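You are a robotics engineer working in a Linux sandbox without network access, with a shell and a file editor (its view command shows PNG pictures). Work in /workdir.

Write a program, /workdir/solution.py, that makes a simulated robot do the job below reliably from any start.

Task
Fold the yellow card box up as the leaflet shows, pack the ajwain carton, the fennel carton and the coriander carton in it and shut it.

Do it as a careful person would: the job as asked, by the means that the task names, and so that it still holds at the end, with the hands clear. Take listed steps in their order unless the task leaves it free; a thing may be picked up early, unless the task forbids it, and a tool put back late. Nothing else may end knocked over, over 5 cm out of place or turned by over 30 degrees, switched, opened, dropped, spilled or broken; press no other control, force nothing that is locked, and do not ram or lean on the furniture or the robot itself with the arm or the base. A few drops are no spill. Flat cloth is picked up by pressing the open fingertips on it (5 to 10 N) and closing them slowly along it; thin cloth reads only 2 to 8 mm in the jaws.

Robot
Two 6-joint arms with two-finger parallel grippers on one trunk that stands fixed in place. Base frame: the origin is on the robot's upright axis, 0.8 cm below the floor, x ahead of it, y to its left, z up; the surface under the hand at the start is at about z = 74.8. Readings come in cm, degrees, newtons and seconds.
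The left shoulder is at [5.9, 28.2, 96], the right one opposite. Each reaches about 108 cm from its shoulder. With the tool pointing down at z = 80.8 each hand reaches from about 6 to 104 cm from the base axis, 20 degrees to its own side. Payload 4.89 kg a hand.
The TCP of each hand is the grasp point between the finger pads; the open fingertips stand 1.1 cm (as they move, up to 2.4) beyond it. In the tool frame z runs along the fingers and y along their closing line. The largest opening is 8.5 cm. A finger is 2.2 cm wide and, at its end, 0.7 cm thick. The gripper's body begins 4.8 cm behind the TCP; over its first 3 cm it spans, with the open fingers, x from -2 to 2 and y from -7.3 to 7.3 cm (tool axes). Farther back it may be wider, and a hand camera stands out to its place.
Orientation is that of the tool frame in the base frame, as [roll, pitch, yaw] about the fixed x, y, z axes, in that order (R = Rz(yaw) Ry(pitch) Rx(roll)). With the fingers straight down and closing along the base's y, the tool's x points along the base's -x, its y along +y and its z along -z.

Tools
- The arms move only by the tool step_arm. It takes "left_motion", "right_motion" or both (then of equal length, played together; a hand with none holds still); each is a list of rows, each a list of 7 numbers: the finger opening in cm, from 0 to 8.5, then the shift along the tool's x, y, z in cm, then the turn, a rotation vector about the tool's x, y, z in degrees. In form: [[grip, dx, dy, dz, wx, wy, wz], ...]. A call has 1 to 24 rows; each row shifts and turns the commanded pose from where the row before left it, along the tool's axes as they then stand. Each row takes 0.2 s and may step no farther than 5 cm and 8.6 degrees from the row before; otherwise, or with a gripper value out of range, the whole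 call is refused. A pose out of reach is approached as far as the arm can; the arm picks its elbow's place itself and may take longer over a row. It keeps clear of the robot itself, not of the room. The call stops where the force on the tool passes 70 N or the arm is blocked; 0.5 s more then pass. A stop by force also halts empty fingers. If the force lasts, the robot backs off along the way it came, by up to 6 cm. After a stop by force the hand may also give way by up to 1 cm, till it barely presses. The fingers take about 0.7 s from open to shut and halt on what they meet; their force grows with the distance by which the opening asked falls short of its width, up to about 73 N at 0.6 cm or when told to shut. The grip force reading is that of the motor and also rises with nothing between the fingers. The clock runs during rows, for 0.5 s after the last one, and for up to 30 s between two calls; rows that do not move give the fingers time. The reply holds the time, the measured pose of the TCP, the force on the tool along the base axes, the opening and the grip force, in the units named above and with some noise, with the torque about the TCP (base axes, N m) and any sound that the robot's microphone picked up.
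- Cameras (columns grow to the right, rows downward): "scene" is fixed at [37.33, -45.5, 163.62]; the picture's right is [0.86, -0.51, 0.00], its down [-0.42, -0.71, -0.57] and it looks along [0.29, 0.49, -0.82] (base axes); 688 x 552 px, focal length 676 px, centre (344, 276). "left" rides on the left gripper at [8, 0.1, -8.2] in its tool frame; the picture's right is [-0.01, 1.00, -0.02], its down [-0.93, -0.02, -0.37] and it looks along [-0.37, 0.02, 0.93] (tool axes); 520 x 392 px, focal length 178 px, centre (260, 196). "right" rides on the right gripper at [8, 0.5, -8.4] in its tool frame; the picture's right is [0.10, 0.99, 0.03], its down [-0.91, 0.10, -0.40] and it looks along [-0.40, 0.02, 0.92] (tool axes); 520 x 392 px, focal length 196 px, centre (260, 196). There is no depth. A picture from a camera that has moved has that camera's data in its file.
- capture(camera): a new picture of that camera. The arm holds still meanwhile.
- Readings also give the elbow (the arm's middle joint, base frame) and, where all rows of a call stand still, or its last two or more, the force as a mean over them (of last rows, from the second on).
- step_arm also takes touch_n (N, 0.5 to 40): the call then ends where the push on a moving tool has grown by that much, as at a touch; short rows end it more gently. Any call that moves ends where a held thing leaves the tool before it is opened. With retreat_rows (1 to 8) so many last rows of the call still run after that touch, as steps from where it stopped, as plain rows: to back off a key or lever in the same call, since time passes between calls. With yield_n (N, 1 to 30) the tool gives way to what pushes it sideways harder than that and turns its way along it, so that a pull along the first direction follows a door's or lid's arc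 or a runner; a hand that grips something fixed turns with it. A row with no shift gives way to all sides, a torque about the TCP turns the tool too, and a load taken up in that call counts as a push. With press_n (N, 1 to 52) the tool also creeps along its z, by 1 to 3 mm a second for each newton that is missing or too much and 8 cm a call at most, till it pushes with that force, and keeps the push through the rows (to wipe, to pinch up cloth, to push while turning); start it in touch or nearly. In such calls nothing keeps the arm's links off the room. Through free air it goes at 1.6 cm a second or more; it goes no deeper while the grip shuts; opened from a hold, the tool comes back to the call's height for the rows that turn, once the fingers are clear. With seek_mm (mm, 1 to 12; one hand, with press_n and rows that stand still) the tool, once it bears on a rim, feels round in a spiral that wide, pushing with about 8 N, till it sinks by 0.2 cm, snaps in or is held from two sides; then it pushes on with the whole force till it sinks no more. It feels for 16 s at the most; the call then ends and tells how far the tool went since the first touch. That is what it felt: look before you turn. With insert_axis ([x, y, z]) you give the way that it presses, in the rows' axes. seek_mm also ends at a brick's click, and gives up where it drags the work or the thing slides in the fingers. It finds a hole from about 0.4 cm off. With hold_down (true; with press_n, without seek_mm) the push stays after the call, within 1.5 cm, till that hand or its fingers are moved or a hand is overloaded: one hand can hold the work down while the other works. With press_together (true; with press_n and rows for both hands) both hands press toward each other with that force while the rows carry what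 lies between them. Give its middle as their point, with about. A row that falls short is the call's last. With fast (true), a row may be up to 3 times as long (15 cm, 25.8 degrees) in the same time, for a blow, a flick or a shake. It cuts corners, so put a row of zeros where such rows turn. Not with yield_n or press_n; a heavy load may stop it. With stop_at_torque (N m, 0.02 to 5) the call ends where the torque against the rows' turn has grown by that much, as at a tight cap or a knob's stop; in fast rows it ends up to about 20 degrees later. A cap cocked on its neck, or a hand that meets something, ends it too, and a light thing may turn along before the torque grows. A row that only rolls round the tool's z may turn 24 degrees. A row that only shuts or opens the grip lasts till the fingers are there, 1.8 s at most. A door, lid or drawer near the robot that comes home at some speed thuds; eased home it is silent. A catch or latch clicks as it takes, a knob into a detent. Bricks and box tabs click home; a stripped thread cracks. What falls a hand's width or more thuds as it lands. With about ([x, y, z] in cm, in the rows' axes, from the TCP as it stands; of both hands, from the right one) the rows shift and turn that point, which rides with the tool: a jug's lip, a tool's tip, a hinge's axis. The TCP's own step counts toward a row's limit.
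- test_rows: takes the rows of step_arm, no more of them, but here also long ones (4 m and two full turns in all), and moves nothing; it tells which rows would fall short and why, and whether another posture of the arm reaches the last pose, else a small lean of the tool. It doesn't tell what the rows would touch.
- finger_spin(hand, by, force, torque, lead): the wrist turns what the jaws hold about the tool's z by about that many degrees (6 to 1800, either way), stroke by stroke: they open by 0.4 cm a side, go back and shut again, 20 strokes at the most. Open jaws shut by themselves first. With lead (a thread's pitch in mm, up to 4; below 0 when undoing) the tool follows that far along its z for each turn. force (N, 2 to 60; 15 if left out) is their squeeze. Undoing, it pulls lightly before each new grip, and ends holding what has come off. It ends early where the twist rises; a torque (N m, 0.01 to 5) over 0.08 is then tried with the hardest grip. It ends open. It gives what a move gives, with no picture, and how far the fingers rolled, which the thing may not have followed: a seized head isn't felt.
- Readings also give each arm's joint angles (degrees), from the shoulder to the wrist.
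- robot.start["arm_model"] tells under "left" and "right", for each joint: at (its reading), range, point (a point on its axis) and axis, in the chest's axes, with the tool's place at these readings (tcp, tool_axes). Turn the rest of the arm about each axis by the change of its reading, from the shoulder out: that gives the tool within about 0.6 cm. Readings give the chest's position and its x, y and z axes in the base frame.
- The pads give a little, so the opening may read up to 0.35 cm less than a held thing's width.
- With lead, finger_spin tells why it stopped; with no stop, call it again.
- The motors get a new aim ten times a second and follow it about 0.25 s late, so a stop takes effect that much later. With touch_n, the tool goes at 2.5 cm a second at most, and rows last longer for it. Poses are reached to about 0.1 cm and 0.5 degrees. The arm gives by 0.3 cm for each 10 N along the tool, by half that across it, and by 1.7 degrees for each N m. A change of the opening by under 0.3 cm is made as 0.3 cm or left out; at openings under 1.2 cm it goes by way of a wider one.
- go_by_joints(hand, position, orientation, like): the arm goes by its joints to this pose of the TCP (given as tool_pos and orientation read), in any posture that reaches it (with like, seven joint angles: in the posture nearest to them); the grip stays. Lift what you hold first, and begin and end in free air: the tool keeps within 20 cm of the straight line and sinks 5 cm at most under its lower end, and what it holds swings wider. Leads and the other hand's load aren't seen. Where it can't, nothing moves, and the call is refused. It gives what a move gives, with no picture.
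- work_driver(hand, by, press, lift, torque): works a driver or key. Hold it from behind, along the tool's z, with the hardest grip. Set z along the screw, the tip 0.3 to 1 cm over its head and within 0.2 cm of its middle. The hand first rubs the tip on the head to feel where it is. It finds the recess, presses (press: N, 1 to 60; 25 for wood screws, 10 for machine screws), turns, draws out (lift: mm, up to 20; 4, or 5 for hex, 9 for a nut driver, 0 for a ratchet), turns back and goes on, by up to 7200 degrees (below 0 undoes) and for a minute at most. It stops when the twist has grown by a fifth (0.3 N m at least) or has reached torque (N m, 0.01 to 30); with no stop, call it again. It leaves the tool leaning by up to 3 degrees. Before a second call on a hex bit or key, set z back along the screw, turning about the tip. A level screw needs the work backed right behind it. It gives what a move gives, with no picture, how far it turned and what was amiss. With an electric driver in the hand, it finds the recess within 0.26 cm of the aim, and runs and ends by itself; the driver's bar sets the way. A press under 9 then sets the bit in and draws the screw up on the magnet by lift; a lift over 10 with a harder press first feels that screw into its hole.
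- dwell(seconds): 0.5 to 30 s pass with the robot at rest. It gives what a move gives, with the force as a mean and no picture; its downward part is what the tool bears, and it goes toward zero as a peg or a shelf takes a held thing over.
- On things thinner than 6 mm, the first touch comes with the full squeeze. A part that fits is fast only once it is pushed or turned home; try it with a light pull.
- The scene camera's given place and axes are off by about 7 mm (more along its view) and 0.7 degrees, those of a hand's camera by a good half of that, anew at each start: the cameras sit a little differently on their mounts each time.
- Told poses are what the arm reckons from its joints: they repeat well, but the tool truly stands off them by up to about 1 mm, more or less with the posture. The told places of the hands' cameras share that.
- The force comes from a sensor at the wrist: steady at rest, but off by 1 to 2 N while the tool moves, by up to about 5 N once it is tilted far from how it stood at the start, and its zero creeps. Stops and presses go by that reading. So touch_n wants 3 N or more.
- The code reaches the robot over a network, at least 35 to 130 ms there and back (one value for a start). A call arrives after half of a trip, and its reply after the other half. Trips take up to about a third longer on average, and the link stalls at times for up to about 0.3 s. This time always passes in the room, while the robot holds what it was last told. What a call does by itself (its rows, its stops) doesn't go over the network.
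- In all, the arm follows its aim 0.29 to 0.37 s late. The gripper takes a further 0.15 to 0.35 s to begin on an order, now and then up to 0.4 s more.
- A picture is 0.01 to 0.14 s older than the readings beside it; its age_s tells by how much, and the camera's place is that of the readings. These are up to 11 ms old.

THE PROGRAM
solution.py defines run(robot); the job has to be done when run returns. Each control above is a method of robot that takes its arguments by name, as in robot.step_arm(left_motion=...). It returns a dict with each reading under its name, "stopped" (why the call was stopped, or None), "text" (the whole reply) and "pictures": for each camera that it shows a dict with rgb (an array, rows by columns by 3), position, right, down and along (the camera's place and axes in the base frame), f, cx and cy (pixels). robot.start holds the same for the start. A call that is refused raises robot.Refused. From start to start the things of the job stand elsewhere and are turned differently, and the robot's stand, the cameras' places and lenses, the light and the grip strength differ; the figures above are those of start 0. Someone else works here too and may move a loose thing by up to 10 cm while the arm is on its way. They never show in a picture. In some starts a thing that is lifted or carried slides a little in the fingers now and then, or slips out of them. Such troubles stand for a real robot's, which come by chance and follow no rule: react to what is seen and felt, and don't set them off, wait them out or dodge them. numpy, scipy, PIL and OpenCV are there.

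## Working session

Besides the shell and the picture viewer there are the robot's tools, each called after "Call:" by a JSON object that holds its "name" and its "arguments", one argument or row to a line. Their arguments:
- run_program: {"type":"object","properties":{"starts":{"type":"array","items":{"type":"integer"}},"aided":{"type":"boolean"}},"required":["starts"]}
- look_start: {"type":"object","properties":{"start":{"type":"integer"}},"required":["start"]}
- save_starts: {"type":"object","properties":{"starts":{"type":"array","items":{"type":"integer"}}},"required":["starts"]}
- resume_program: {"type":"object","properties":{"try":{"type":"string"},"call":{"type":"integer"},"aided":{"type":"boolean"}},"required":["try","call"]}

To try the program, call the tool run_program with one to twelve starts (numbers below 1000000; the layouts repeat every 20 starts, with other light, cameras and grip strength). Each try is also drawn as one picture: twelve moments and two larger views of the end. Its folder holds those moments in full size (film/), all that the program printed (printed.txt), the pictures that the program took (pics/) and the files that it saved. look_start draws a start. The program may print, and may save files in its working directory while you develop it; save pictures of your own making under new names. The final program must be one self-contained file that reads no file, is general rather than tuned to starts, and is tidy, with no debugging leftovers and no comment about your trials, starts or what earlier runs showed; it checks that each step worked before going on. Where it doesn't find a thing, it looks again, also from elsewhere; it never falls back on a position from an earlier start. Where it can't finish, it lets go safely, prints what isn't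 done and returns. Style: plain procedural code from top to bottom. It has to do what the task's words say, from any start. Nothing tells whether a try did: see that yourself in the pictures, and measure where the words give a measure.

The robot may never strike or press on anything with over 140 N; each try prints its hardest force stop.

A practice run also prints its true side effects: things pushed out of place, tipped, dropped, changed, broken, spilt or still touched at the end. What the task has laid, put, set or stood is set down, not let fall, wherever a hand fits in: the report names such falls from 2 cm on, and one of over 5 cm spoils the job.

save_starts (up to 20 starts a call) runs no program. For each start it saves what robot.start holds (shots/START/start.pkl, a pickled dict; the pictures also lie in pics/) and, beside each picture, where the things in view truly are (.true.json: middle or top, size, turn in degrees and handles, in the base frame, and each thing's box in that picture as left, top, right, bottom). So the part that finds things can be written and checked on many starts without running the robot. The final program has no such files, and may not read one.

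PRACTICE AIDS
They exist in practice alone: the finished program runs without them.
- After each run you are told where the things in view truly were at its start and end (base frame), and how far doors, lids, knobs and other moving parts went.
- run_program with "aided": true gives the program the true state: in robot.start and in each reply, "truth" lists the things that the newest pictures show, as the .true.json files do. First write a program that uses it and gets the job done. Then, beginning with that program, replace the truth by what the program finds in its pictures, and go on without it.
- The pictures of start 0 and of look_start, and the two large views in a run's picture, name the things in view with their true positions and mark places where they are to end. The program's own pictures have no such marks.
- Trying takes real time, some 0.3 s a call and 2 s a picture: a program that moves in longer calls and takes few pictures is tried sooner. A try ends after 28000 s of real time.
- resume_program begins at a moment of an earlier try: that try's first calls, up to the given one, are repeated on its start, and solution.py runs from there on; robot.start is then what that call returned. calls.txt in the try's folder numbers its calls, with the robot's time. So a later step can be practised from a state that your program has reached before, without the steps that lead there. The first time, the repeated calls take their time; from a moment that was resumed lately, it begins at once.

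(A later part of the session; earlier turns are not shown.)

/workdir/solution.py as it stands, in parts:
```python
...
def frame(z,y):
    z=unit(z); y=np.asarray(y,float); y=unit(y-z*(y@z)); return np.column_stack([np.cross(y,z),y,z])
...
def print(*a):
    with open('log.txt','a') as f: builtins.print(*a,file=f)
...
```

View /workdir/v/a.png

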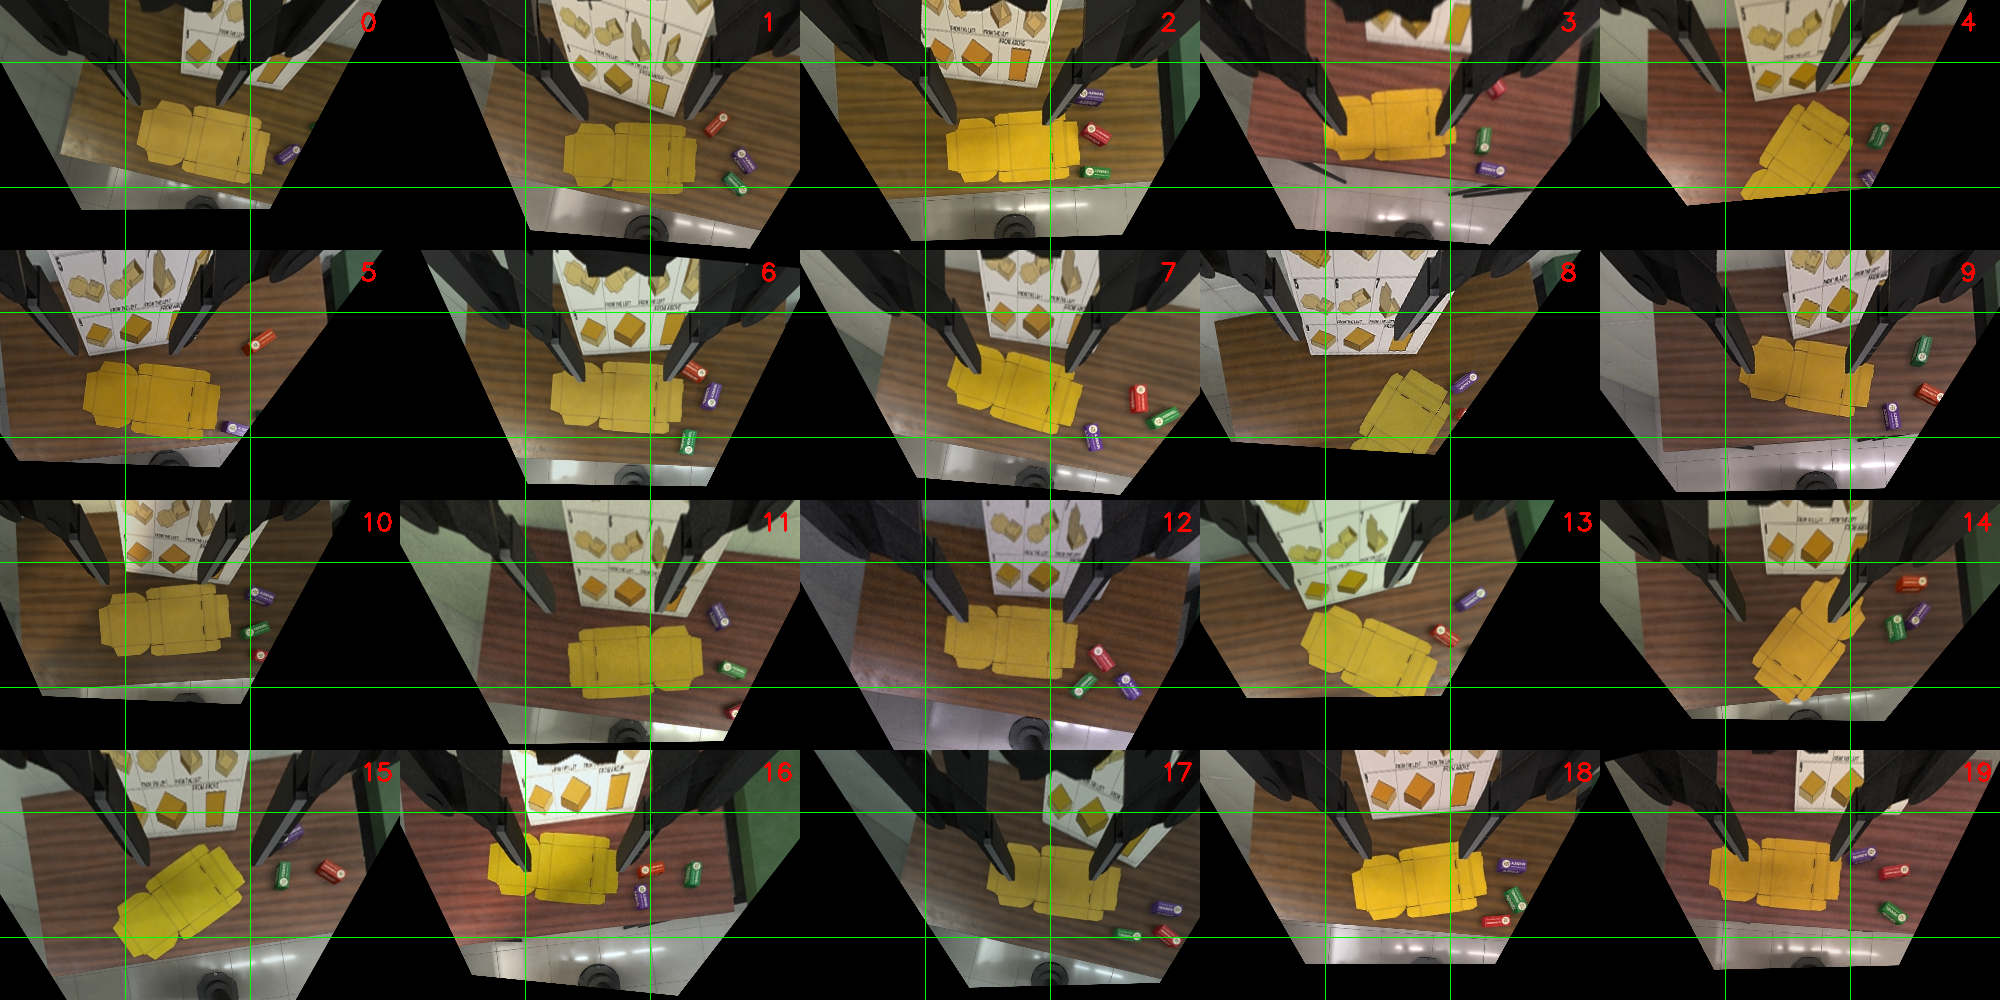

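```bash
cd /workdir; cat > dev/m.py <<'E'
import numpy as np
import cv2
from scipy.spatial.transform import Rotation

HANDS = ("left", "right")
DOWN = np.diag([-1.0, 1.0, -1.0])
UP = np.array([0.0, 0.0, 1.0])
S = {}


def vec(*v):
    return np.array(v, float)


def sind(a):
    return np.sin(np.radians(a))


def cosd(a):
    return np.cos(np.radians(a))


def rot(degrees):
    return Rotation.from_rotvec(np.radians(degrees)).as_matrix()


def turn_between(a, b):
    return np.degrees(Rotation.from_matrix(a.T @ b).as_rotvec())


def aim(spin, lean_x=0.0, lean_y=0.0):
    """Tool axes: fingers down, spun about the upright, the wrist leaning toward +x and +y."""
    return rot(vec(-lean_y, lean_x, 0)) @ rot(UP * spin) @ DOWN


def aim_of(axes):
    swing = np.cross(UP, -axes[:, 2])
    size = np.linalg.norm(swing)
    swing = swing / max(size, 1e-9) * np.degrees(np.arctan2(size, -axes[2, 2]))
    twist = rot(swing).T @ axes @ DOWN
    return vec(np.degrees(np.arctan2(twist[1, 0], twist[0, 0])), swing[1], -swing[0])


def tip_length(grip):
    return np.interp(grip, [0, 1, 2, 3, 4, 5, 6, 7, 8.5], [2.37, 2.4, 2.38, 2.32, 2.22, 2.06, 1.86, 1.6, 1.07])


def measured(hand):
    r = S["reply"]
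    return vec(*r[hand + "_tool_pos"]), Rotation.from_euler("xyz", r[hand + "_orientation"], degrees=True).as_matrix()


def force(hand):
    r = S["reply"]
    return vec(*r.get(hand + "_mean force", r[hand + "_ft_force"]))


def begin(robot):
    S.update(robot=robot, reply=robot.start)
    S["pose"] = {h: (*measured(h), float(np.clip(robot.start[h + "_opening"], 0, 8.5))) for h in HANDS}


def steps(start, waypoints, stride):
    out = []
    for end in waypoints:
        a, b = aim_of(start[1]), aim_of(end[1])
        n = int(max(1, np.ceil(np.linalg.norm(end[0] - start[0]) / stride), np.ceil(np.linalg.norm(b - a) / 8.4)))
        while True:
            axes = [aim(*(a + (b - a) * k / n)) for k in range(n + 1)]
            if max(np.linalg.norm(turn_between(p, q)) for p, q in zip(axes, axes[1:])) < 8.55:
                break
            n += 1
        out += [(start[0] + (end[0] - start[0]) * k / n, axes[k], end[2]) for k in range(1, n + 1)]
        start = end
    return out


def move(paths, stride=4.8, **options):
    """Takes the hands through their waypoints (TCP, axes, opening); returns why it stopped, if it did."""
    tracks = {h: steps(S["pose"][h], w, stride) for h, w in paths.items()}
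    n = max(map(len, tracks.values()))
    for track in tracks.values():
        track += [track[-1]] * (n - len(track))
    for k in range(0, n, 24):
        rows = {}
        for h, track in tracks.items():
            rows[h + "_motion"] = []
            for pose in track[k:k + 24]:
                p, axes, _ = S["pose"][h]
                rows[h + "_motion"].append([float(v) for v in (pose[2], *(axes.T @ (pose[0] - p)), *turn_between(axes, pose[1]))])
                S["pose"][h] = pose
        S["reply"] = S["robot"].step_arm(**rows, **options)
        if S["reply"]["stopped"]:
            for h in tracks:
                resync(h)
            if "changed by as much" not in S["reply"]["stopped"]:
                log("STOP", S["reply"]["stopped"])  # DEV
            return S["reply"]["stopped"]
    return None


def resync(hand):
    S["pose"][hand] = (*measured(hand), S["pose"][hand][2])


def world(p):
    return S["origin"] + S["axes"] @ vec(*p)


def local(p):
    return S["axes"].T @ (p - S["origin"])


def tip_pose(p, way, grip, finger=0):
    """The pose that puts the fingertips' middle (or the inner edge of finger +1 or -1) at p of the box frame."""
    axes = S["axes"] @ aim(*way)
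    return world(p) - axes @ vec(0, finger * grip / 2, tip_length(grip)), axes, grip


def tip_now(hand, finger=0):
    p, axes = measured(hand)
    grip = max(0.0, S["reply"][hand + "_opening"])
    return local(p + axes @ vec(0, finger * grip / 2, tip_length(grip)))


def shifted(hand, by, grip=None):
    p, axes, g = S["pose"][hand]
    return p + S["axes"] @ vec(*by), axes, g if grip is None else grip


def hold_down(hand, newtons=22):
    p, axes, grip = S["pose"][hand]
    S["reply"] = S["robot"].step_arm(**{hand + "_motion": [[float(grip), 0, 0, 0, 0, 0, 0]] * 2}, press_n=newtons,
                                     hold_down=True, insert_axis=[float(v) for v in axes.T @ -UP])
    resync(hand)


def lift(hand, by=9.0):
    move({hand: [shifted(hand, UP * by)]})
    resync(hand)
E
cat > dev/dbg.py <<'E'

np.set_printoptions(suppress=True,linewidth=200,precision=2)
def log(*a):
    with open('log.txt','a') as f: print(*a,file=f)
def truth(r=None):
    r=r or S['reply']; t=r.get('truth',[])
    if isinstance(t,dict): t=t['things']
    return {x['name'].replace('yellow card box','').strip() or 'box':x for x in t}
def ang(r=None):
    T=truth(r); b=T.get('box')
    s=' '.join(f"{''.join(w[0] for w in k.split())}={v['now']:.0f}" for k,v in sorted(T.items()) if 'now' in v and abs(v['now'])>0.9)
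    if b and 'origin' in S: s+=f" | {local(vec(*b['centre'])).round(1)} {b['yaw']:.0f}"+(f" TILT{b['tilt']}" if b['tilt'] else '')
    return s
def setbox(cap=True):
    T=truth(S['robot'].capture(camera='scene') if cap else None); b=T['box']
    M={'left side':(-9.15,0),'right side':(9.15,0),'front wall':(0,-8.65),'back wall':(0,8.65)}
    P=np.array([complex(*M[k]) for k in M if k in T]+[0]); Q=np.array([complex(*T[k]['pivot'][:2]) for k in M if k in T]+[complex(*b['centre'][:2])])
    a=np.angle(((Q-Q.mean())*np.conj(P-P.mean())).sum()); c=Q.mean()-P.mean()*np.exp(1j*a)
    S['origin']=vec(c.real,c.imag,S['origin'][2] if 'origin' in S else (b['foot_top_z'][0]+b['centre'][2]-.15)/2); S['axes']=rot(UP*np.degrees(a))
def rep(tag,h='right',finger=0):
    log(f"{S['reply']['time']:.1f}",tag,h[0],tip_now(h,finger),f"g{S['reply'][h+'_opening']:.1f}",(S['axes'].T@force(h)).round(1),ang())
def shot(*cams):
    import json
    for c in cams:
        r=S['robot'].capture(camera=c); S['n']=S.get('n',0)+1
        import pickle
        pickle.dump({'pic':r['pictures'][c],'truth':truth(r),'reply':{k:v for k,v in S['reply'].items() if k not in('pictures','truth')},'cam':c},open(f"shot{S['n']:02d}_{c}.pkl",'wb'))
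E
cat > dev/f.py <<'E'

def fold_panel(hand, hinge, out, length, spin, top):
    """Lifts a flat panel by its free edge and folds it over to the angle top."""
    grip, tilt = 4.0, 7.0
    hinge, out = vec(*hinge, 0.15), vec(*out, 0)
    way = (spin, tilt * out[0], tilt * out[1])
    finger = np.sign(aim(*way)[:, 1] @ out)
    pose = lambda r, z: tip_pose(hinge + out * r + UP * z, way, grip, finger)
    move({hand: [pose(length + 0.7, 8), pose(length + 0.7, 2), pose(length + 0.7, 0.6)]})
    move({hand: [pose(length + 0.7, -0.8)]}, 0.2, touch_n=3); rep('table',hand,finger)
    z = tip_now(hand, finger)[2] - 0.15 + 0.04
    move({hand: [pose(length + 0.5, z), pose(length - 0.6, z)]}, 0.2, touch_n=3); rep('edge',hand,finger)
    edge = (tip_now(hand, finger) - hinge) @ out
    hinge += out * (edge - length)
    r = length - 0.42
    move({hand: [pose(r, z)] + [pose(r * cosd(a), z + r * sind(a)) for a in (0, 4, 10, 18, 27, 36, 45, 54, 60)]}); rep('lift',hand,finger)
    way_out = [pose(3.6, 4.9), pose(5.2, 3.6), pose(5.4, 1.8), pose(5.3, 0.7), pose(5.0, 0.7)]
    arc = []
    for a in [*np.arange(25, top - 5, 10), top]:
        by_edge = vec(length * cosd(a) - 0.1, length * sind(a) - 1.2)
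        by_face = (length - 1.1) * vec(cosd(a), sind(a)) + 0.15 * vec(sind(a), -cosd(a))
        arc.append(pose(*(by_edge if a < 85 else by_face)))
    move({hand: way_out + arc}); rep('top',hand,finger)
    back = [pose((length - 0.9) * cosd(a), (length - 0.9) * sind(a) + 0.15) for a in (top - 20, top - 40, top - 60)]
    move({hand: back + [pose(1.8, length), pose(1.8, 8)]}); rep('free',hand,finger)

def fold_ear(hand, sx, sy, way, top, z=2.6):
    r=4.6
    pose = lambda a, z: tip_pose((sx*(9.3-r*sind(a)+1.1*cosd(a)), sy*(8.32+r*cosd(a)+1.1*sind(a)), z), way, 0)
    move({hand:[pose(-20,8),pose(-20,z+1),pose(-20,z)]})
    for a0,a1 in ((-5,45),(60,90),(105,top)):
        move({hand:[pose(a,z) for a in np.linspace(a0,a1,4)]}); rep(a1,hand)
    move({hand:[pose(top-25,z),pose(top-50,z),pose(top-75,z),pose(top-80,8)]}); rep('free',hand)

def take_hold(hand,p,way,grip=5,n=22):
    move({hand:[tip_pose((*p,9),way,grip),tip_pose((*p,2.5),way,grip),tip_pose((*p,1.2),way,grip)]})
    hold_down(hand,n); rep('hold',hand)
E
cat > dev/e5.py <<'E'
def run(robot):
    begin(robot); setbox()
    move({'left':[tip_pose((-8,16,14),(-90,0,0),4)],'right':[tip_pose((0,-5,12),(90,0,-27),5)]})
    take_hold('right',(0,-5.5),(90,0,-27))
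    shot('right')
    setbox(False)
    fold_panel('left',(-9.15,4),(-1,0),4.8,-90,150)
    setbox(False)
    move({'left':[tip_pose((0,9,9),(-90,0,0),4)]})
    shot('right')
    fold_panel('left',(9.15,4),(1,0),4.8,-90,150)
    setbox(False)
    move({'left':[tip_pose((0,12,8),(-90,0,0),0)]})
    shot('right','left','scene')
    fold_ear('left',1,1,(-90,0,10),150)
    fold_ear('left',-1,1,(-90,0,10),150,1.2)
    shot('right','left','scene')
E
cat dev/m.py dev/dbg.py dev/f.py dev/e5.py > solution.py
```

```text
(no output)
```

Call:
{"name": "run_program", "arguments": {
  "starts": [0],
  "aided": true
}}

```text
start 0: the program ran to its end; ended at 55 s after 36 calls; force stops 0; side effects: seed box is still touched; picture: runs/007_start0/film.png
truly, at the start (base frame, cm): yellow card box middle [68.0, 10.9, 74.9], turned -12.0 degrees; ajwain carton middle [63.7, -15.2, 75.9], turned 126.0 degrees; yellow card box inside top [68.0, 11.0, 75.1], turned -12.0 degrees; fennel carton middle [72.9, -29.4, 75.9], turned 29.0 degrees; coriander carton middle [61.8, -26.1, 75.9], turned -106.0 degrees; yellow card box lid middle [72.5, 32.0, 74.9], turned to 0.0 degrees (shut 90.0, open 0.0); yellow card box back wall middle [70.3, 21.7, 74.9], turned to -0.0 degrees (shut 90.0, open 0.0); yellow card box left lid wing middle [62.2, 34.5, 74.9], turned to 0.0 degrees (shut 90.0, open 0.0); yellow card box left back ear middle [59.0, 24.1, 74.9], turned to 0.0 degrees (shut 90.0, open 0.0); yellow card box lid flap middle [74.6, 41.9, 74.9], turned to 0.0 degrees (shut 90.0, open 0.0); yellow card box right lid wing middle [82.9, 30.1, 74.9], turned to 0.0 degrees (shut 90.0, open 0.0); yellow card box right back ear middle [81.6, 19.2, 74.9],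 turned to 0.0 degrees (shut 90.0, open 0.0); yellow card box left side middle [56.7, 13.3, 74.9], turned to 0.0 degrees (shut 90.0, open 0.0); yellow card box right side middle [79.3, 8.5, 74.9], turned to 0.0 degrees (shut 90.0, open 0.0); yellow card box front wall middle [65.7, 0.0, 74.9], turned to -0.0 degrees (shut 90.0, open 0.0); yellow card box left front ear middle [54.3, 2.3, 74.9], turned to -0.0 degrees (shut 90.0, open 0.0)
truly, at the end (base frame, cm): yellow card box middle [68.0, 10.9, 74.9], turned -12.0 degrees; yellow card box inside top [68.0, 11.1, 75.1], turned -12.0 degrees; fennel carton middle [72.9, -29.4, 75.9], turned 29.0 degrees; coriander carton middle [61.8, -26.1, 75.9], turned -106.0 degrees; yellow card box front wall middle [65.7, 0.1, 74.9], turned to 0.0 degrees (shut 90.0, open 0.0); yellow card box wall top middle [65.1, -2.6, 74.9], turned to -0.0 degrees (shut 90.0, open 0.0); yellow card box inner wall middle [64.6, -5.2, 74.9], turned to -0.0 degrees (shut 90.0, open 0.0); yellow card box back wall middle [70.3, 21.7, 74.9], turned to 0.0 degrees (shut 90.0, open 0.0); yellow card box left back ear middle [59.0, 24.1, 74.9], turned to 0.0 degrees (shut 90.0, open 0.0); yellow card box right front ear middle [77.0, -2.5, 74.9], turned to 0.0 degrees (shut 90.0, open 0.0); yellow card box left front ear middle [54.4, 2.3, 74.9], turned to 0.0 degrees (shut 90.0, open 0.0); yellow card box right side middle [79.3, 8.5, 74.9], turned to 0.0 degrees (shut 90.0, open 0.0); yellow card box left side middle [56.7, 13.3, 74.9], turned to 0.0 degrees (shut 90.0, open 0.0); yellow card box lid middle [72.5, 32.1, 74.9], turned to -0.0 degrees (shut 90.0, open 0.0); yellow card box left lid wing middle [62.3, 34.6, 74.9], turned to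 0.0 degrees (shut 90.0, open 0.0); yellow card box right back ear middle [81.6, 19.3, 74.9], turned to 0.0 degrees (shut 90.0, open 0.0)
truly, parts that move: yellow card box lid turns from 90 (shut) to 0 (open) degrees: 0 at the start, 0 to 0 on the way, -0 at the end; yellow card box back wall turns from 90 (shut) to 0 (open) degrees: -0 at the start, -0 to -0 on the way, 0 at the end; yellow card box left lid wing turns from 90 (shut) to 0 (open) degrees: 0 at the start, 0 to 0 on the way, 0 at the end; yellow card box left back ear turns from 90 (shut) to 0 (open) degrees: 0 at the start, 0 to 0 on the way, 0 at the end; yellow card box lid flap turns from 90 (shut) to 0 (open) degrees: 0 at the start, 0 to 0 on the way, 0 at the end; yellow card box right lid wing turns from 90 (shut) to 0 (open) degrees: 0 at the start, 0 to 0 on the way, 0 at the end; yellow card box right back ear turns from 90 (shut) to 0 (open) degrees: 0 at the start, 0 to 0 on the way, 0 at the end; yellow card box left side turns from 90 (shut) to 0 (open) degrees: 0 at the start, 0 to 0 on the way, 0 at the end
```

```bash
/workdir/lg
```

```text
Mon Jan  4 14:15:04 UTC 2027
/workdir/runs/007_start0
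6.0 hold r [-0.   -5.5   0.79] g5.1 [-0.   2.1  8.8]  | [0.  0.  0.1] -12
9.8 table l [-14.8    3.91   0.08] g4.0 [ 0.4 -0.2 -0.1]  | [0.  0.  0.1] -12
11.8 edge l [-13.86   4.02   0.26] g4.0 [0.6 0.4 3.5]  | [0.  0.  0.1] -12
14.5 lift l [-11.24   4.02   3.77] g4.0 [ 0.2  0.6 -0.3]  | [0.  0.  0.1] -12
18.8 top l [-5.98  4.04  2.01] g4.0 [ 0.2 -0.2  0.3]  | [0.  0.  0.1] -12
21.4 free l [-10.85   4.07   8.02] g4.0 [ 0.5 -0.2 -0.3]  | [0.  0.  0.1] -12
26.3 table l [14.69  4.07  0.09] g4.0 [-0.1 -0.2  0.1]  | [0.  0.  0.1] -12
28.5 edge l [13.9   3.98  0.23] g4.0 [-0.6 -0.6  2.6]  | [0.  0.  0.1] -12
31.2 lift l [11.28  4.02  3.8 ] g4.0 [ 0.1 -0.8 -0.2]  | [0.  0.  0.1] -12
35.5 top l [6.   4.04 2.  ] g4.0 [-0.1 -0.6  0. ]  | [0.  0.  0.1] -12
37.1 free l [10.91  4.01  8.02] g4.0 [ 0.  -1.  -0.4]  | [0.  0.  0.1] -12
42.0 45 l [ 6.82 12.34  2.46] g0.0 [1.  0.5 0.3]  | [0.  0.  0.1] -12
43.5 90 l [4.71 9.46 2.47] g0.0 [ 0.5  0.2 -0.1]  | [0.  0.  0.1] -12
45.0 150 l [5.99 4.86 2.45] g0.0 [ 0.6  0.3 -0.5]  | [0.  0.  0.1] -12
46.7 free l [ 5.4  10.97  7.84] g0.0 [ 0.7  0.7 -0.6]  | [0.  0.  0.1] -12
50.4 45 l [-6.88 12.38  1.06] g0.0 [ 0.5  0.  -0.1]  | [0.  0.  0.1] -12
51.9 90 l [-4.72  9.39  1.01] g0.0 [ 1.   0.4 -0.1]  | [0.  0.  0.1] -12
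53.4 150 l [-6.11  4.9   1.  ] g0.0 [0.7 0.1 0.4]  | [0.  0.  0.1] -12
55.1 free l [-5.38 10.94  7.86] g0.0 [ 0.7 -0.1 -0.2]  | [0.  0.  0.1] -12
```

```bash
cd /workdir; python3 - <<'E'
s=open('dev/f.py').read()
s=s.replace("grip, tilt = 4.0, 7.0","grip, tilt = 7.5, 3.2")
s=s.replace("""    z = tip_now(hand, finger)[2] - 0.15 + 0.04
    move({hand: [pose(length + 0.5, z), pose(length - 0.6, z)]}, 0.2, touch_n=3); rep('edge',hand,finger)
""","""    z = tip_now(hand, finger)[2] - 0.15
    move({hand: [pose(length, z-0.08), pose(length - 0.35, z-0.08)]}, 0.3); rep('edge',hand,finger); rep('holder',HANDS[1-HANDS.index(hand)])
""").replace("r = length - 0.42","r = length - 0.4").replace("[pose(r, z)] + ","")
open('dev/f.py','w').write(s)
E
cat dev/m.py dev/dbg.py dev/f.py dev/e5.py > solution.py
```

```text
(no output)
```

Call:
{"name": "run_program", "arguments": {
  "starts": [0],
  "aided": true
}}

```text
start 0: the program ran to its end; ended at 54 s after 36 calls; force stops 0; side effects: seed box is still touched; picture: runs/008_start0/film.png
truly, at the start (base frame, cm): yellow card box middle [68.0, 10.9, 74.9], turned -12.0 degrees; ajwain carton middle [63.7, -15.2, 75.9], turned 126.0 degrees; yellow card box inside top [68.0, 11.0, 75.1], turned -12.0 degrees; fennel carton middle [72.9, -29.4, 75.9], turned 29.0 degrees; coriander carton middle [61.8, -26.1, 75.9], turned -106.0 degrees; yellow card box lid middle [72.5, 32.0, 74.9], turned to 0.0 degrees (shut 90.0, open 0.0); yellow card box back wall middle [70.3, 21.7, 74.9], turned to -0.0 degrees (shut 90.0, open 0.0); yellow card box left lid wing middle [62.2, 34.5, 74.9], turned to 0.0 degrees (shut 90.0, open 0.0); yellow card box left back ear middle [59.0, 24.1, 74.9], turned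 to 0.0 degrees (shut 90.0, open 0.0); yellow card box lid flap middle [74.6, 41.9, 74.9], turned to 0.0 degrees (shut 90.0, open 0.0); yellow card box right lid wing middle [82.9, 30.1, 74.9], turned to 0.0 degrees (shut 90.0, open 0.0); yellow card box right back ear middle [81.6, 19.2, 74.9], turned to 0.0 degrees (shut 90.0, open 0.0); yellow card box left side middle [56.7, 13.3, 74.9], turned to 0.0 degrees (shut 90.0, open 0.0); yellow card box right side middle [79.3, 8.5, 74.9], turned to 0.0 degrees (shut 90.0, open 0.0); yellow card box front wall middle [65.7, 0.0, 74.9], turned to -0.0 degrees (shut 90.0, open 0.0); yellow card box left front ear middle [54.3, 2.3, 74.9], turned to -0.0 degrees (shut 90.0, open 0.0)
truly, at the end (base frame, cm): yellow card box middle [68.0, 10.9, 74.9], turned -12.0 degrees; yellow card box inside top [68.1, 11.1, 75.1], turned -12.0 degrees; fennel carton middle [72.9, -29.4, 75.9], turned 29.0 degrees; coriander carton middle [61.8, -26.1, 75.9], turned -106.0 degrees; yellow card box front wall middle [65.8, 0.1, 74.9], turned to 0.0 degrees (shut 90.0, open 0.0); yellow card box wall top middle [65.2, -2.6, 74.9], turned to -0.0 degrees (shut 90.0, open 0.0); yellow card box inner wall middle [64.6, -5.3, 74.9], turned to -0.0 degrees (shut 90.0, open 0.0); yellow card box back wall middle [70.3, 21.7, 74.9], turned to 0.0 degrees (shut 90.0, open 0.0); yellow card box left back ear middle [59.0, 24.1, 74.9], turned to 0.0 degrees (shut 90.0, open 0.0); yellow card box right front ear middle [77.0, -2.5, 75.0], turned to 0.0 degrees (shut 90.0, open 0.0); yellow card box left front ear middle [54.4, 2.3, 74.9], turned to 0.0 degrees (shut 90.0, open 0.0); yellow card box right side middle [79.4, 8.5, 75.0], turned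 to 2.8 degrees (shut 90.0, open 0.0); yellow card box left side middle [56.7, 13.3, 74.9], turned to 0.0 degrees (shut 90.0, open 0.0); yellow card box lid middle [72.5, 32.1, 74.9], turned to -0.0 degrees (shut 90.0, open 0.0); yellow card box left lid wing middle [62.3, 34.5, 74.9], turned to 0.0 degrees (shut 90.0, open 0.0); yellow card box right back ear middle [81.6, 19.3, 75.0], turned to 0.0 degrees (shut 90.0, open 0.0)
truly, parts that move: yellow card box lid turns from 90 (shut) to 0 (open) degrees: 0 at the start, 0 to 0 on the way, -0 at the end; yellow card box back wall turns from 90 (shut) to 0 (open) degrees: -0 at the start, -0 to -0 on the way, 0 at the end; yellow card box left lid wing turns from 90 (shut) to 0 (open) degrees: 0 at the start, 0 to 0 on the way, 0 at the end; yellow card box left back ear turns from 90 (shut) to 0 (open) degrees: 0 at the start, 0 to 0 on the way, 0 at the end; yellow card box lid flap turns from 90 (shut) to 0 (open) degrees: 0 at the start, 0 to 0 on the way, 0 at the end; yellow card box right lid wing turns from 90 (shut) to 0 (open) degrees: 0 at the start, 0 to 0 on the way, 0 at the end; yellow card box right back ear turns from 90 (shut) to 0 (open) degrees: 0 at the start, 0 to 0 on the way, 0 at the end; yellow card box left side turns from 90 (shut) to 0 (open) degrees: 0 at the start, 0 to 0 on the way, 0 at the end
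```

```bash
/workdir/lg
```

```text
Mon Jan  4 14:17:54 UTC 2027
/workdir/runs/008_start0
6.0 hold r [-0.   -5.5   0.79] g5.1 [-0.   2.1  8.8]  | [0.  0.  0.1] -12
9.9 table l [-14.78   3.94   0.08] g7.5 [ 0.7 -0.1  0.1]  | [0.  0.  0.1] -12
11.6 edge l [-13.86   4.07   0.05] g7.6 [-6.8  1.1  3.7]  | [0.  0.  0.1] -12
11.6 holder r [ 0.03 -5.51  0.77] g5.1 [ 0.3  0.3 21.9]  | [0.  0.  0.1] -12
14.1 lift l [-11.25   4.     3.86] g7.5 [ 0.3  0.1 -0.2]  | [ 0.2 -0.1  0.1] -13
18.4 top l [-5.93  4.    2.07] g7.5 [ 0.1  0.  -0.1]  | [ 0.2 -0.1  0.1] -13
20.9 free l [-10.78   3.98   8.05] g7.5 [ 0.3 -0.3 -0.2]  | [ 0.2 -0.1  0.1] -13
26.4 table l [14.73  4.03  0.08] g7.5 [ 0.2 -0.7  0.5]  | [-0.  -0.   0.1] -13
28.1 edge l [13.84  4.07  0.05] g7.6 [6.8 1.1 0.2]  | [-0.  -0.   0.1] -12
28.1 holder r [-0.11 -5.49  0.78] g5.1 [-0.2  1.2 21.4]  | [-0.  -0.   0.1] -12
30.5 lift l [11.28  3.99  3.82] g7.5 [ 0.5 -0.5  0.1] rs=3 | [-0.2  0.   0.1] -12
34.8 top l [5.91 4.01 2.18] g7.5 [ 0.9 -0.4  0.2] rs=3 | [-0.2  0.   0.1] -12
36.5 free l [10.84  4.    8.11] g7.5 [ 0.1 -0.8 -0.3] rs=3 | [-0.2  0.   0.1] -12
41.2 45 l [ 6.86 12.34  2.57] g0.0 [ 0.6 -0.1 -0.3] rs=3 | [-0.  -0.   0.1] -12
42.7 90 l [4.68 9.45 2.59] g0.0 [ 0.6  0.1 -0.1] rs=3 | [-0.  -0.   0.1] -12
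44.2 150 l [6.05 4.88 2.58] g0.0 [ 0.8 -0.  -0.3] rs=3 | [-0.  -0.   0.1] -12
45.9 free l [ 5.38 10.94  8.  ] g0.0 [1.2 0.2 0.2] rs=3 | [-0.  -0.   0.1] -12
49.5 45 l [-6.83 12.36  1.21] g0.0 [0.8 0.4 0.2] rs=3 | [-0.  -0.   0.1] -12
51.0 90 l [-4.68  9.46  1.19] g0.0 [ 0.7  0.4 -0.5] rs=3 | [-0.  -0.   0.1] -12
52.5 150 l [-6.05  4.95  1.21] g0.0 [ 1.   0.2 -0.6] rs=3 | [-0.  -0.   0.1] -12
54.2 free l [-5.33 10.92  7.98] g0.0 [ 0.9  0.1 -0.7] rs=3 | [-0.  -0.   0.1] -12
```

```bash
cd /workdir; python3 - <<'E'
s=open('dev/f.py').read()
a=s.index("def fold_panel"); b=s.index("def fold_ear")
s=s[:a]+'''def fold_panel(hand, hinge, out, length, spin, top, aside=(0,0)):
    """Lifts a flat panel by its free edge and folds it over to the angle top."""
    grip, tilt = 7.5, 3.2
    hinge, out = vec(*hinge, 0.15), vec(*out, 0)
    way = (spin, tilt * out[0], tilt * out[1])
    finger = np.sign(aim(*way)[:, 1] @ out)
    pose = lambda r, z: tip_pose(hinge + out * r + UP * z, way, grip, finger)
    move({hand: [pose(length + 0.6, 8), pose(length + 0.6, 2), pose(length + 0.6, 0.5)]})
    move({hand: [pose(length + 0.6, -0.8)]}, 0.2, touch_n=3); rep('table',hand,finger)
    z = tip_now(hand, finger)[2] - 0.15
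    move({hand: [pose(length, z-0.05), pose(length - 0.7, z-0.08)]}, 0.3); rep('edge',hand,finger); rep('holder',HANDS[1-HANDS.index(hand)])
    edge = (tip_now(hand, finger) - hinge) @ out
    hinge += out * (edge - length)
    r = length - 0.75
    move({hand: [pose(r * cosd(a), z + r * sind(a)) for a in (0, 4, 10, 18, 27, 36, 45, 54, 62)]}); rep('lift',hand,finger)
    assert np.linalg.norm(force(hand))>5
    way_out = [pose(2.7, 4.6), pose(4.2, 4.6)]
    hinge += vec(*aside, 0) + 0.15 * out
    grip, tilt = 4.0, 12
    way = (spin, tilt * out[0], tilt * out[1])
    way_out += [pose(6, 3.6), pose(6, 2.8), pose(5.7, 1.8), pose(5.5, 0.7), pose(5.0, 0.7)]
    arc = []
    for a in [*np.arange(25, top - 5, 10), top]:
        by_edge = vec(length * cosd(a) - 0.3, length * sind(a) - 1.2)
        by_face = (length - 1.1) * vec(cosd(a), sind(a)) + 0.15 * vec(sind(a), -cosd(a))
        arc.append(pose(*(by_edge if a < 85 else by_face)))
    move({hand: way_out + arc[:3]}); rep('45',hand,finger)
    move({hand: arc[3:]}); rep('top',hand,finger)
    back = [pose((length - 0.9) * cosd(a), (length - 0.9) * sind(a) + 0.15) for a in (top - 20, top - 40, top - 60)]
    move({hand: back + [pose(1.8, length), pose(1.8, 8)]}); rep('free',hand,finger)

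'''+s[b:]
open('dev/f.py','w').write(s)
s=open('dev/e5.py').read()
s=s.replace("(90,0,-27)","(90,0,-32)").replace("(0,-5.5),(90,0,-32))","(0,-1.5),(90,0,-32),5,42)").replace("9.15,4)","9.15,0)").replace("-90,150)","-90,150,(0,5.5))")
open('dev/e5.py','w').write(s)
E
cat dev/m.py dev/dbg.py dev/f.py dev/e5.py > solution.py
```

```text
(no output)
```

Call:
{"name": "run_program", "arguments": {
  "starts": [0],
  "aided": true
}}

```text
start 0: the program ran to its end; ended at 60 s after 38 calls; force stops 0; side effects: seed box is still touched; picture: runs/009_start0/film.png
truly, at the start (base frame, cm): yellow card box middle [68.0, 10.9, 74.9], turned -12.0 degrees; ajwain carton middle [63.7, -15.2, 75.9], turned 126.0 degrees; yellow card box inside top [68.0, 11.0, 75.1], turned -12.0 degrees; fennel carton middle [72.9, -29.4, 75.9], turned 29.0 degrees; coriander carton middle [61.8, -26.1, 75.9], turned -106.0 degrees; yellow card box lid middle [72.5, 32.0, 74.9], turned to 0.0 degrees (shut 90.0, open 0.0); yellow card box back wall middle [70.3, 21.7, 74.9], turned to -0.0 degrees (shut 90.0, open 0.0); yellow card box left lid wing middle [62.2, 34.5, 74.9], turned to 0.0 degrees (shut 90.0, open 0.0); yellow card box left back ear middle [59.0, 24.1, 74.9], turned to 0.0 degrees (shut 90.0, open 0.0); yellow card box lid flap middle [74.6, 41.9, 74.9], turned to 0.0 degrees (shut 90.0, open 0.0); yellow card box right lid wing middle [82.9, 30.1, 74.9], turned to 0.0 degrees (shut 90.0, open 0.0); yellow card box right back ear middle [81.6, 19.2, 74.9], turned to 0.0 degrees (shut 90.0, open 0.0); yellow card box left side middle [56.7, 13.3, 74.9], turned to 0.0 degrees (shut 90.0, open 0.0); yellow card box right side middle [79.3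, 8.5, 74.9], turned to 0.0 degrees (shut 90.0, open 0.0); yellow card box front wall middle [65.7, 0.0, 74.9], turned to -0.0 degrees (shut 90.0, open 0.0); yellow card box left front ear middle [54.3, 2.3, 74.9], turned to -0.0 degrees (shut 90.0, open 0.0)
truly, at the end (base frame, cm): yellow card box middle [68.1, 10.7, 74.9], turned -10.0 degrees; yellow card box inside top [68.2, 10.9, 75.1], turned -10.0 degrees; fennel carton middle [72.9, -29.4, 75.9], turned 29.0 degrees; coriander carton middle [61.8, -26.1, 75.9], turned -106.0 degrees; yellow card box front wall middle [66.2, -0.2, 75.0], turned to 0.7 degrees (shut 90.0, open 0.0); yellow card box right side middle [77.6, 9.0, 77.3], turned to 77.7 degrees (shut 90.0, open 0.0); yellow card box left back ear middle [59.3, 23.5, 76.5], turned to -1.5 degrees (shut 90.0, open 0.0); yellow card box left side middle [57.3, 12.7, 76.5], turned to 41.8 degrees (shut 90.0, open 0.0); yellow card box back wall middle [70.1, 21.6, 74.9], turned to 0.0 degrees (shut 90.0, open 0.0); yellow card box wall top middle [65.7, -2.9, 75.0], turned to -0.0 degrees (shut 90.0, open 0.0); yellow card box right front ear middle [75.9, -2.1, 77.2], turned to -4.6 degrees (shut 90.0, open 0.0); yellow card box left front ear middle [55.3, 1.6, 76.5], turned to -0.7 degrees (shut 90.0, open 0.0); yellow card box inner wall middle [65.2, -5.5, 75.0], turned to -0.0 degrees (shut 90.0, open 0.0); yellow card box lid middle [72.0, 32.0, 74.9], turned to -0.1 degrees (shut 90.0, open 0.0); yellow card box left lid wing middle [61.6, 34.2, 74.9], turned to 0.1 degrees (shut 90.0, open 0.0); yellow card box right back ear middle [79.7, 19.8, 77.3], turned to -2.0 degrees (shut 90.0, open 0.0)
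truly, parts that move: yellow card box lid turns from 90 (shut) to 0 (open) degrees: 0 at the start, -0.1 to 5 on the way, -0.1 at the end; yellow card box back wall turns from 90 (shut) to 0 (open) degrees: -0 at the start, -6.4 to 0.1 on the way, 0 at the end; yellow card box left lid wing turns from 90 (shut) to 0 (open) degrees: 0 at the start, 0 to 0.1 on the way, 0.1 at the end; yellow card box left back ear turns from 90 (shut) to 0 (open) degrees: 0 at the start, -4.6 to 0 on the way, -1.5 at the end; yellow card box lid flap turns from 90 (shut) to 0 (open) degrees: 0 at the start, 0 to 0 on the way, 0 at the end; yellow card box right lid wing turns from 90 (shut) to 0 (open) degrees: 0 at the start, 0 to 0.1 on the way, 0.1 at the end; yellow card box right back ear turns from 90 (shut) to 0 (open) degrees: 0 at the start, -11.2 to 11.9 on the way, -2 at the end; yellow card box left side turns from 90 (shut) to 0 (open) degrees: 0 at the start, 0 to 137.5 on the way, 41.8 at the end
```

```bash
/workdir/lg
```

```text
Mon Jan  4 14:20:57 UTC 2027
/workdir/runs/009_start0
6.0 hold r [-0.06 -1.47  0.86] g5.1 [-0.5  2.2 12.3]  | [0.  0.  0.1] -12
11.4 table l [-14.57  -0.05   0.04] g7.5 [0.4 0.6 1.5]  | [0.  0.  0.1] -12
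13.3 edge l [-13.8    0.08   0.05] g7.6 [-11.8   1.2   3.5]  | [0.1 0.  0.1] -12
13.3 holder r [ 0.16 -1.43  0.79] g5.1 [-0.8  2.  40.7]  | [0.1 0.  0.1] -12
15.8 lift l [-11.37   0.05   4.05] g7.6 [-11.4   0.8   9.1] ls=57 | [ 0.3 -0.   0.1] -12
18.8 45 l [-12.42   5.53   2.42] g4.0 [-4.2 -0.1  0.6] ls=39 | [ 0.3 -0.   0.1] -12
21.4 top l [-6.1   5.49  2.66] g4.0 [-3.8  0.2  9.3] lbe=-5 lfe=-5 ls=138 | [ 0.3 -0.   0.1] -12
23.2 free l [-11.02   5.53   8.22] g4.0 [ 0.9 -0.  -0.2] ls=69 | [ 0.3 -0.   0.1] -12
28.5 table l [14.59  0.03  0.04] g7.5 [0.1 0.7 1.2] ls=69 | [-0.  -0.   0.1] -12
30.4 edge l [13.8   0.02  0.21] g7.6 [15.7 -1.1 -0.1] ls=69 rs=2 | [-0.1 -0.1  0.1] -12
30.4 holder r [-0.13 -1.45  0.78] g5.1 [-0.4  3.7 42.2] ls=69 rs=2 | [-0.1 -0.1  0.1] -12
32.9 lift l [11.34  0.07  4.18] g7.6 [ 9.5 -0.5  6.6] ls=69 rs=60 | [-0.2  0.   0.1] -12
35.8 45 l [12.31  5.49  2.37] g4.0 [ 3.2 -0.2 -1. ] ls=69 rs=42 | [-0.2  0.   0.1] -12
38.5 top l [6.21 5.5  2.68] g4.0 [ 3.2 -2.2  9.1] ls=69 rbe=-4 rfe=-4 rs=137 | [-0.2  0.   0.1] -12
40.2 free l [10.94  5.51  8.14] g4.0 [-0.2 -0.6 -0.3] ls=69 rs=69 | [-0.2  0.   0.1] -12
45.8 45 l [ 7.27 12.85  3.37] g0.0 [ 5.2 11.5 14.2] bw=-5 fw=1 ls=69 l=4 rbe=12 rs=118 | [-0.   0.   0.3] -12 TILT1
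47.2 90 l [ 5.73 10.37  3.53] g0.0 [22.7 20.6 12.6] bw=-6 fw=2 ls=69 l=5 rbe=9 rfe=-2 rs=132 | [-0.5 -0.5  0.3] -10 TILT1
48.8 150 l [6.26 4.94 2.84] g0.0 [3.4 3.6 5.2] fw=1 ls=69 rbe=-11 rfe=-11 rs=140 | [-0.4 -0.5  0.1] -10
51.3 free l [ 5.36 10.91  7.95] g0.0 [ 1.  -0.2 -0.2] ls=69 rbe=-2 rfe=-5 rs=78 | [-0.5  0.1  0.1] -8
54.9 45 l [-6.89 12.38  1.2 ] g0.0 [ 0.6 -0.4 -0.9] lbe=-2 ls=42 rbe=-2 rfe=-5 rs=78 | [-0.  -0.2  0.1] -10
56.4 90 l [-4.76  9.48  1.16] g0.0 [ 0.6  0.3 -0.2] lbe=-2 ls=42 rbe=-2 rfe=-5 rs=78 | [-0.  -0.2  0.1] -10
57.9 150 l [-6.1   4.9   1.16] g0.0 [ 1.  -0.1  0.1] lbe=-2 ls=42 rbe=-2 rfe=-5 rs=78 | [-0.  -0.2  0.1] -10
59.6 free l [-5.4  10.94  7.96] g0.0 [ 0.9  0.2 -0.7] lbe=-2 ls=42 rbe=-2 rfe=-5 rs=78 | [-0.  -0.2  0.1] -10
```

```bash
cd /workdir; grep -n "" runs/009_start0/calls.txt | sed -n 17,27p | cut -d: -f2 | tr '\n' ';'; python3 - <<'E'
s=open('dev/f.py').read()
a=s.index("def fold_ear"); b=s.index("def take_hold")
s=s[:a]+'''def fold_ear(hand, sx, sy, spin, top, lean=8):
    hinge = vec(sx*9.15, sy*8.32, 0.15)
    def pose(a, h, grip):
        way = (spin + sx*sy*a, sx*lean, 0)
        p = hinge + rot(vec(0, sx*lean, 0)) @ vec(-sx*4.0*sind(a), sy*4.0*cosd(a), h)
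        return tip_pose(p, way, grip)
    move({hand:[pose(0,8,4.5),pose(0,5,4.5),pose(0,2.2,4.5),pose(0,2.2,0.6)]}); rep('grip',hand)
    for a0,a1 in ((8,48),(56,96),(104,top)):
        move({hand:[pose(a,2.2,0.6) for a in np.linspace(a0,a1,6)]}); rep(a1,hand)
    move({hand:[pose(a,2.2,0.6) for a in np.linspace(top-8,80,8)]+[pose(80,2.2,3),pose(80,8,3)]}); rep('free',hand)

'''+s[b:]
open('dev/f.py','w').write(s)
E
cat > dev/e6.py <<'E'
def run(robot):
    begin(robot); setbox(); S['pose']['left']=(*S['pose']['left'][:2],4.0)
    hand='left'
    for sx,holds in ((1,(3,6,12)),(-1,(0,0,10))):
        hinge=vec(sx*9.15,5.5,.15); out=vec(sx,0,0); way=(-90,12*sx,0); finger = np.sign(aim(*way)[:, 1] @ out)
        pose = lambda a,r=3.7: tip_pose(hinge + out * (r*cosd(a)+.15*sind(a)) + UP * (r*sind(a)-.15*cosd(a)), way, 4, finger)
        move({hand:[pose(70,9),pose(55,5),pose(55)]})
        for t in holds:
            move({hand:[pose(a) for a in (75,95,115,130,141)]})
            if t: S['reply']=robot.dwell(seconds=t)
            rep(f'top{t}',hand,finger)
            move({hand:[pose(a) for a in (120,100,80,60)]}); rep('free',hand,finger)
        move({hand:[pose(70,9)]})
    setbox(False)
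    fold_ear('left',-1,1,-90+180,140)
    fold_ear('left',1,1,-90,140)
    shot('right','left','scene')
E
cat dev/m.py dev/dbg.py dev/f.py dev/e6.py > solution.py
```

```text
17 30.4 s step_arm;18 32.9 s step_arm;19 35.8 s step_arm;20 38.5 s step_arm;21 40.2 s step_arm;22 42.3 s step_arm;23 42.4 s capture;24 42.5 s capture;25 42.5 s capture;26 44.2 s step_arm;27 45.8 s step_arm;
```

Call:
{"name": "resume_program", "arguments": {
  "try": "009_start0",
  "call": 21,
  "aided": true
}}

```text
start 0: the program ran to its end; ended at 128 s after 35 calls; force stops 0; side effects: seed box is still touched; picture: runs/010_start0/film.png
truly, at the start (base frame, cm): yellow card box middle [68.0, 10.9, 74.9], turned -12.0 degrees; ajwain carton middle [63.7, -15.2, 75.9], turned 126.0 degrees; yellow card box inside top [68.0, 11.0, 75.1], turned -12.0 degrees; fennel carton middle [72.9, -29.4, 75.9], turned 29.0 degrees; coriander carton middle [61.8, -26.1, 75.9], turned -106.0 degrees; yellow card box lid middle [72.5, 32.0, 74.9], turned to 0.0 degrees (shut 90.0, open 0.0); yellow card box back wall middle [70.3, 21.7, 74.9], turned to -0.0 degrees (shut 90.0, open 0.0); yellow card box left lid wing middle [62.2, 34.5, 74.9], turned to 0.0 degrees (shut 90.0, open 0.0); yellow card box left back ear middle [59.0, 24.1, 74.9], turned to 0.0 degrees (shut 90.0, open 0.0); yellow card box lid flap middle [74.6, 41.9, 74.9], turned to 0.0 degrees (shut 90.0, open 0.0); yellow card box right lid wing middle [82.9, 30.1, 74.9], turned to 0.0 degrees (shut 90.0, open 0.0); yellow card box right back ear middle [81.6, 19.2, 74.9], turned to 0.0 degrees (shut 90.0, open 0.0); yellow card box left side middle [56.7, 13.3, 74.9], turned to 0.0 degrees (shut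 90.0, open 0.0); yellow card box right side middle [79.3, 8.5, 74.9], turned to 0.0 degrees (shut 90.0, open 0.0); yellow card box front wall middle [65.7, 0.0, 74.9], turned to -0.0 degrees (shut 90.0, open 0.0); yellow card box left front ear middle [54.3, 2.3, 74.9], turned to -0.0 degrees (shut 90.0, open 0.0)
truly, at the end (base frame, cm): yellow card box middle [68.2, 10.9, 74.9], turned -12.0 degrees; yellow card box inside top [68.2, 11.0, 75.1], turned -12.0 degrees; fennel carton middle [72.9, -29.4, 75.9], turned 29.0 degrees; coriander carton middle [61.8, -26.1, 75.9], turned -106.0 degrees; yellow card box right back ear middle [77.1, 18.5, 77.8], turned to 69.7 degrees (shut 90.0, open 0.0); yellow card box front wall middle [65.9, 0.0, 74.9], turned to 0.0 degrees (shut 90.0, open 0.0); yellow card box left side middle [58.7, 12.8, 77.3], turned to 78.2 degrees (shut 90.0, open 0.0); yellow card box right side middle [77.7, 8.9, 77.3], turned to 77.0 degrees (shut 90.0, open 0.0); yellow card box wall top middle [65.4, -2.7, 74.9], turned to -0.0 degrees (shut 90.0, open 0.0); yellow card box back wall middle [70.4, 21.7, 74.9], turned to 0.0 degrees (shut 90.0, open 0.0); yellow card box left front ear middle [56.4, 1.8, 77.3], turned to -1.3 degrees (shut 90.0, open 0.0); yellow card box right front ear middle [75.4, -2.1, 77.3], turned to -1.2 degrees (shut 90.0, open 0.0); yellow card box left back ear middle [63.0, 21.4, 77.8], turned to 69.4 degrees (shut 90.0, open 0.0); yellow card box inner wall middle [64.8, -5.3, 74.9], turned to -0.0 degrees (shut 90.0, open 0.0); yellow card box right lid wing middle [83.0, 30.2, 74.9], turned to 0.0 degrees (shut 90.0, open 0.0); yellow card box lid middle [72.6, 32.0, 74.9], turned to -0.0 degrees (shut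 90.0, open 0.0)
truly, parts that move: yellow card box lid turns from 90 (shut) to 0 (open) degrees: 0 at the start, 0 to 0 on the way, -0 at the end; yellow card box back wall turns from 90 (shut) to 0 (open) degrees: -0 at the start, -0 to 0.1 on the way, 0 at the end; yellow card box left lid wing turns from 90 (shut) to 0 (open) degrees: 0 at the start, 0 to 0 on the way, 0 at the end; yellow card box left back ear turns from 90 (shut) to 0 (open) degrees: 0 at the start, -4.6 to 137.1 on the way, 69.4 at the end; yellow card box lid flap turns from 90 (shut) to 0 (open) degrees: 0 at the start, 0 to 0 on the way, 0 at the end; yellow card box right lid wing turns from 90 (shut) to 0 (open) degrees: 0 at the start, 0 to 0 on the way, 0 at the end; yellow card box right back ear turns from 90 (shut) to 0 (open) degrees: 0 at the start, -4 to 137.6 on the way, 69.7 at the end; yellow card box left side turns from 90 (shut) to 0 (open) degrees: 0 at the start, 0 to 137.5 on the way, 78.2 at the end
```

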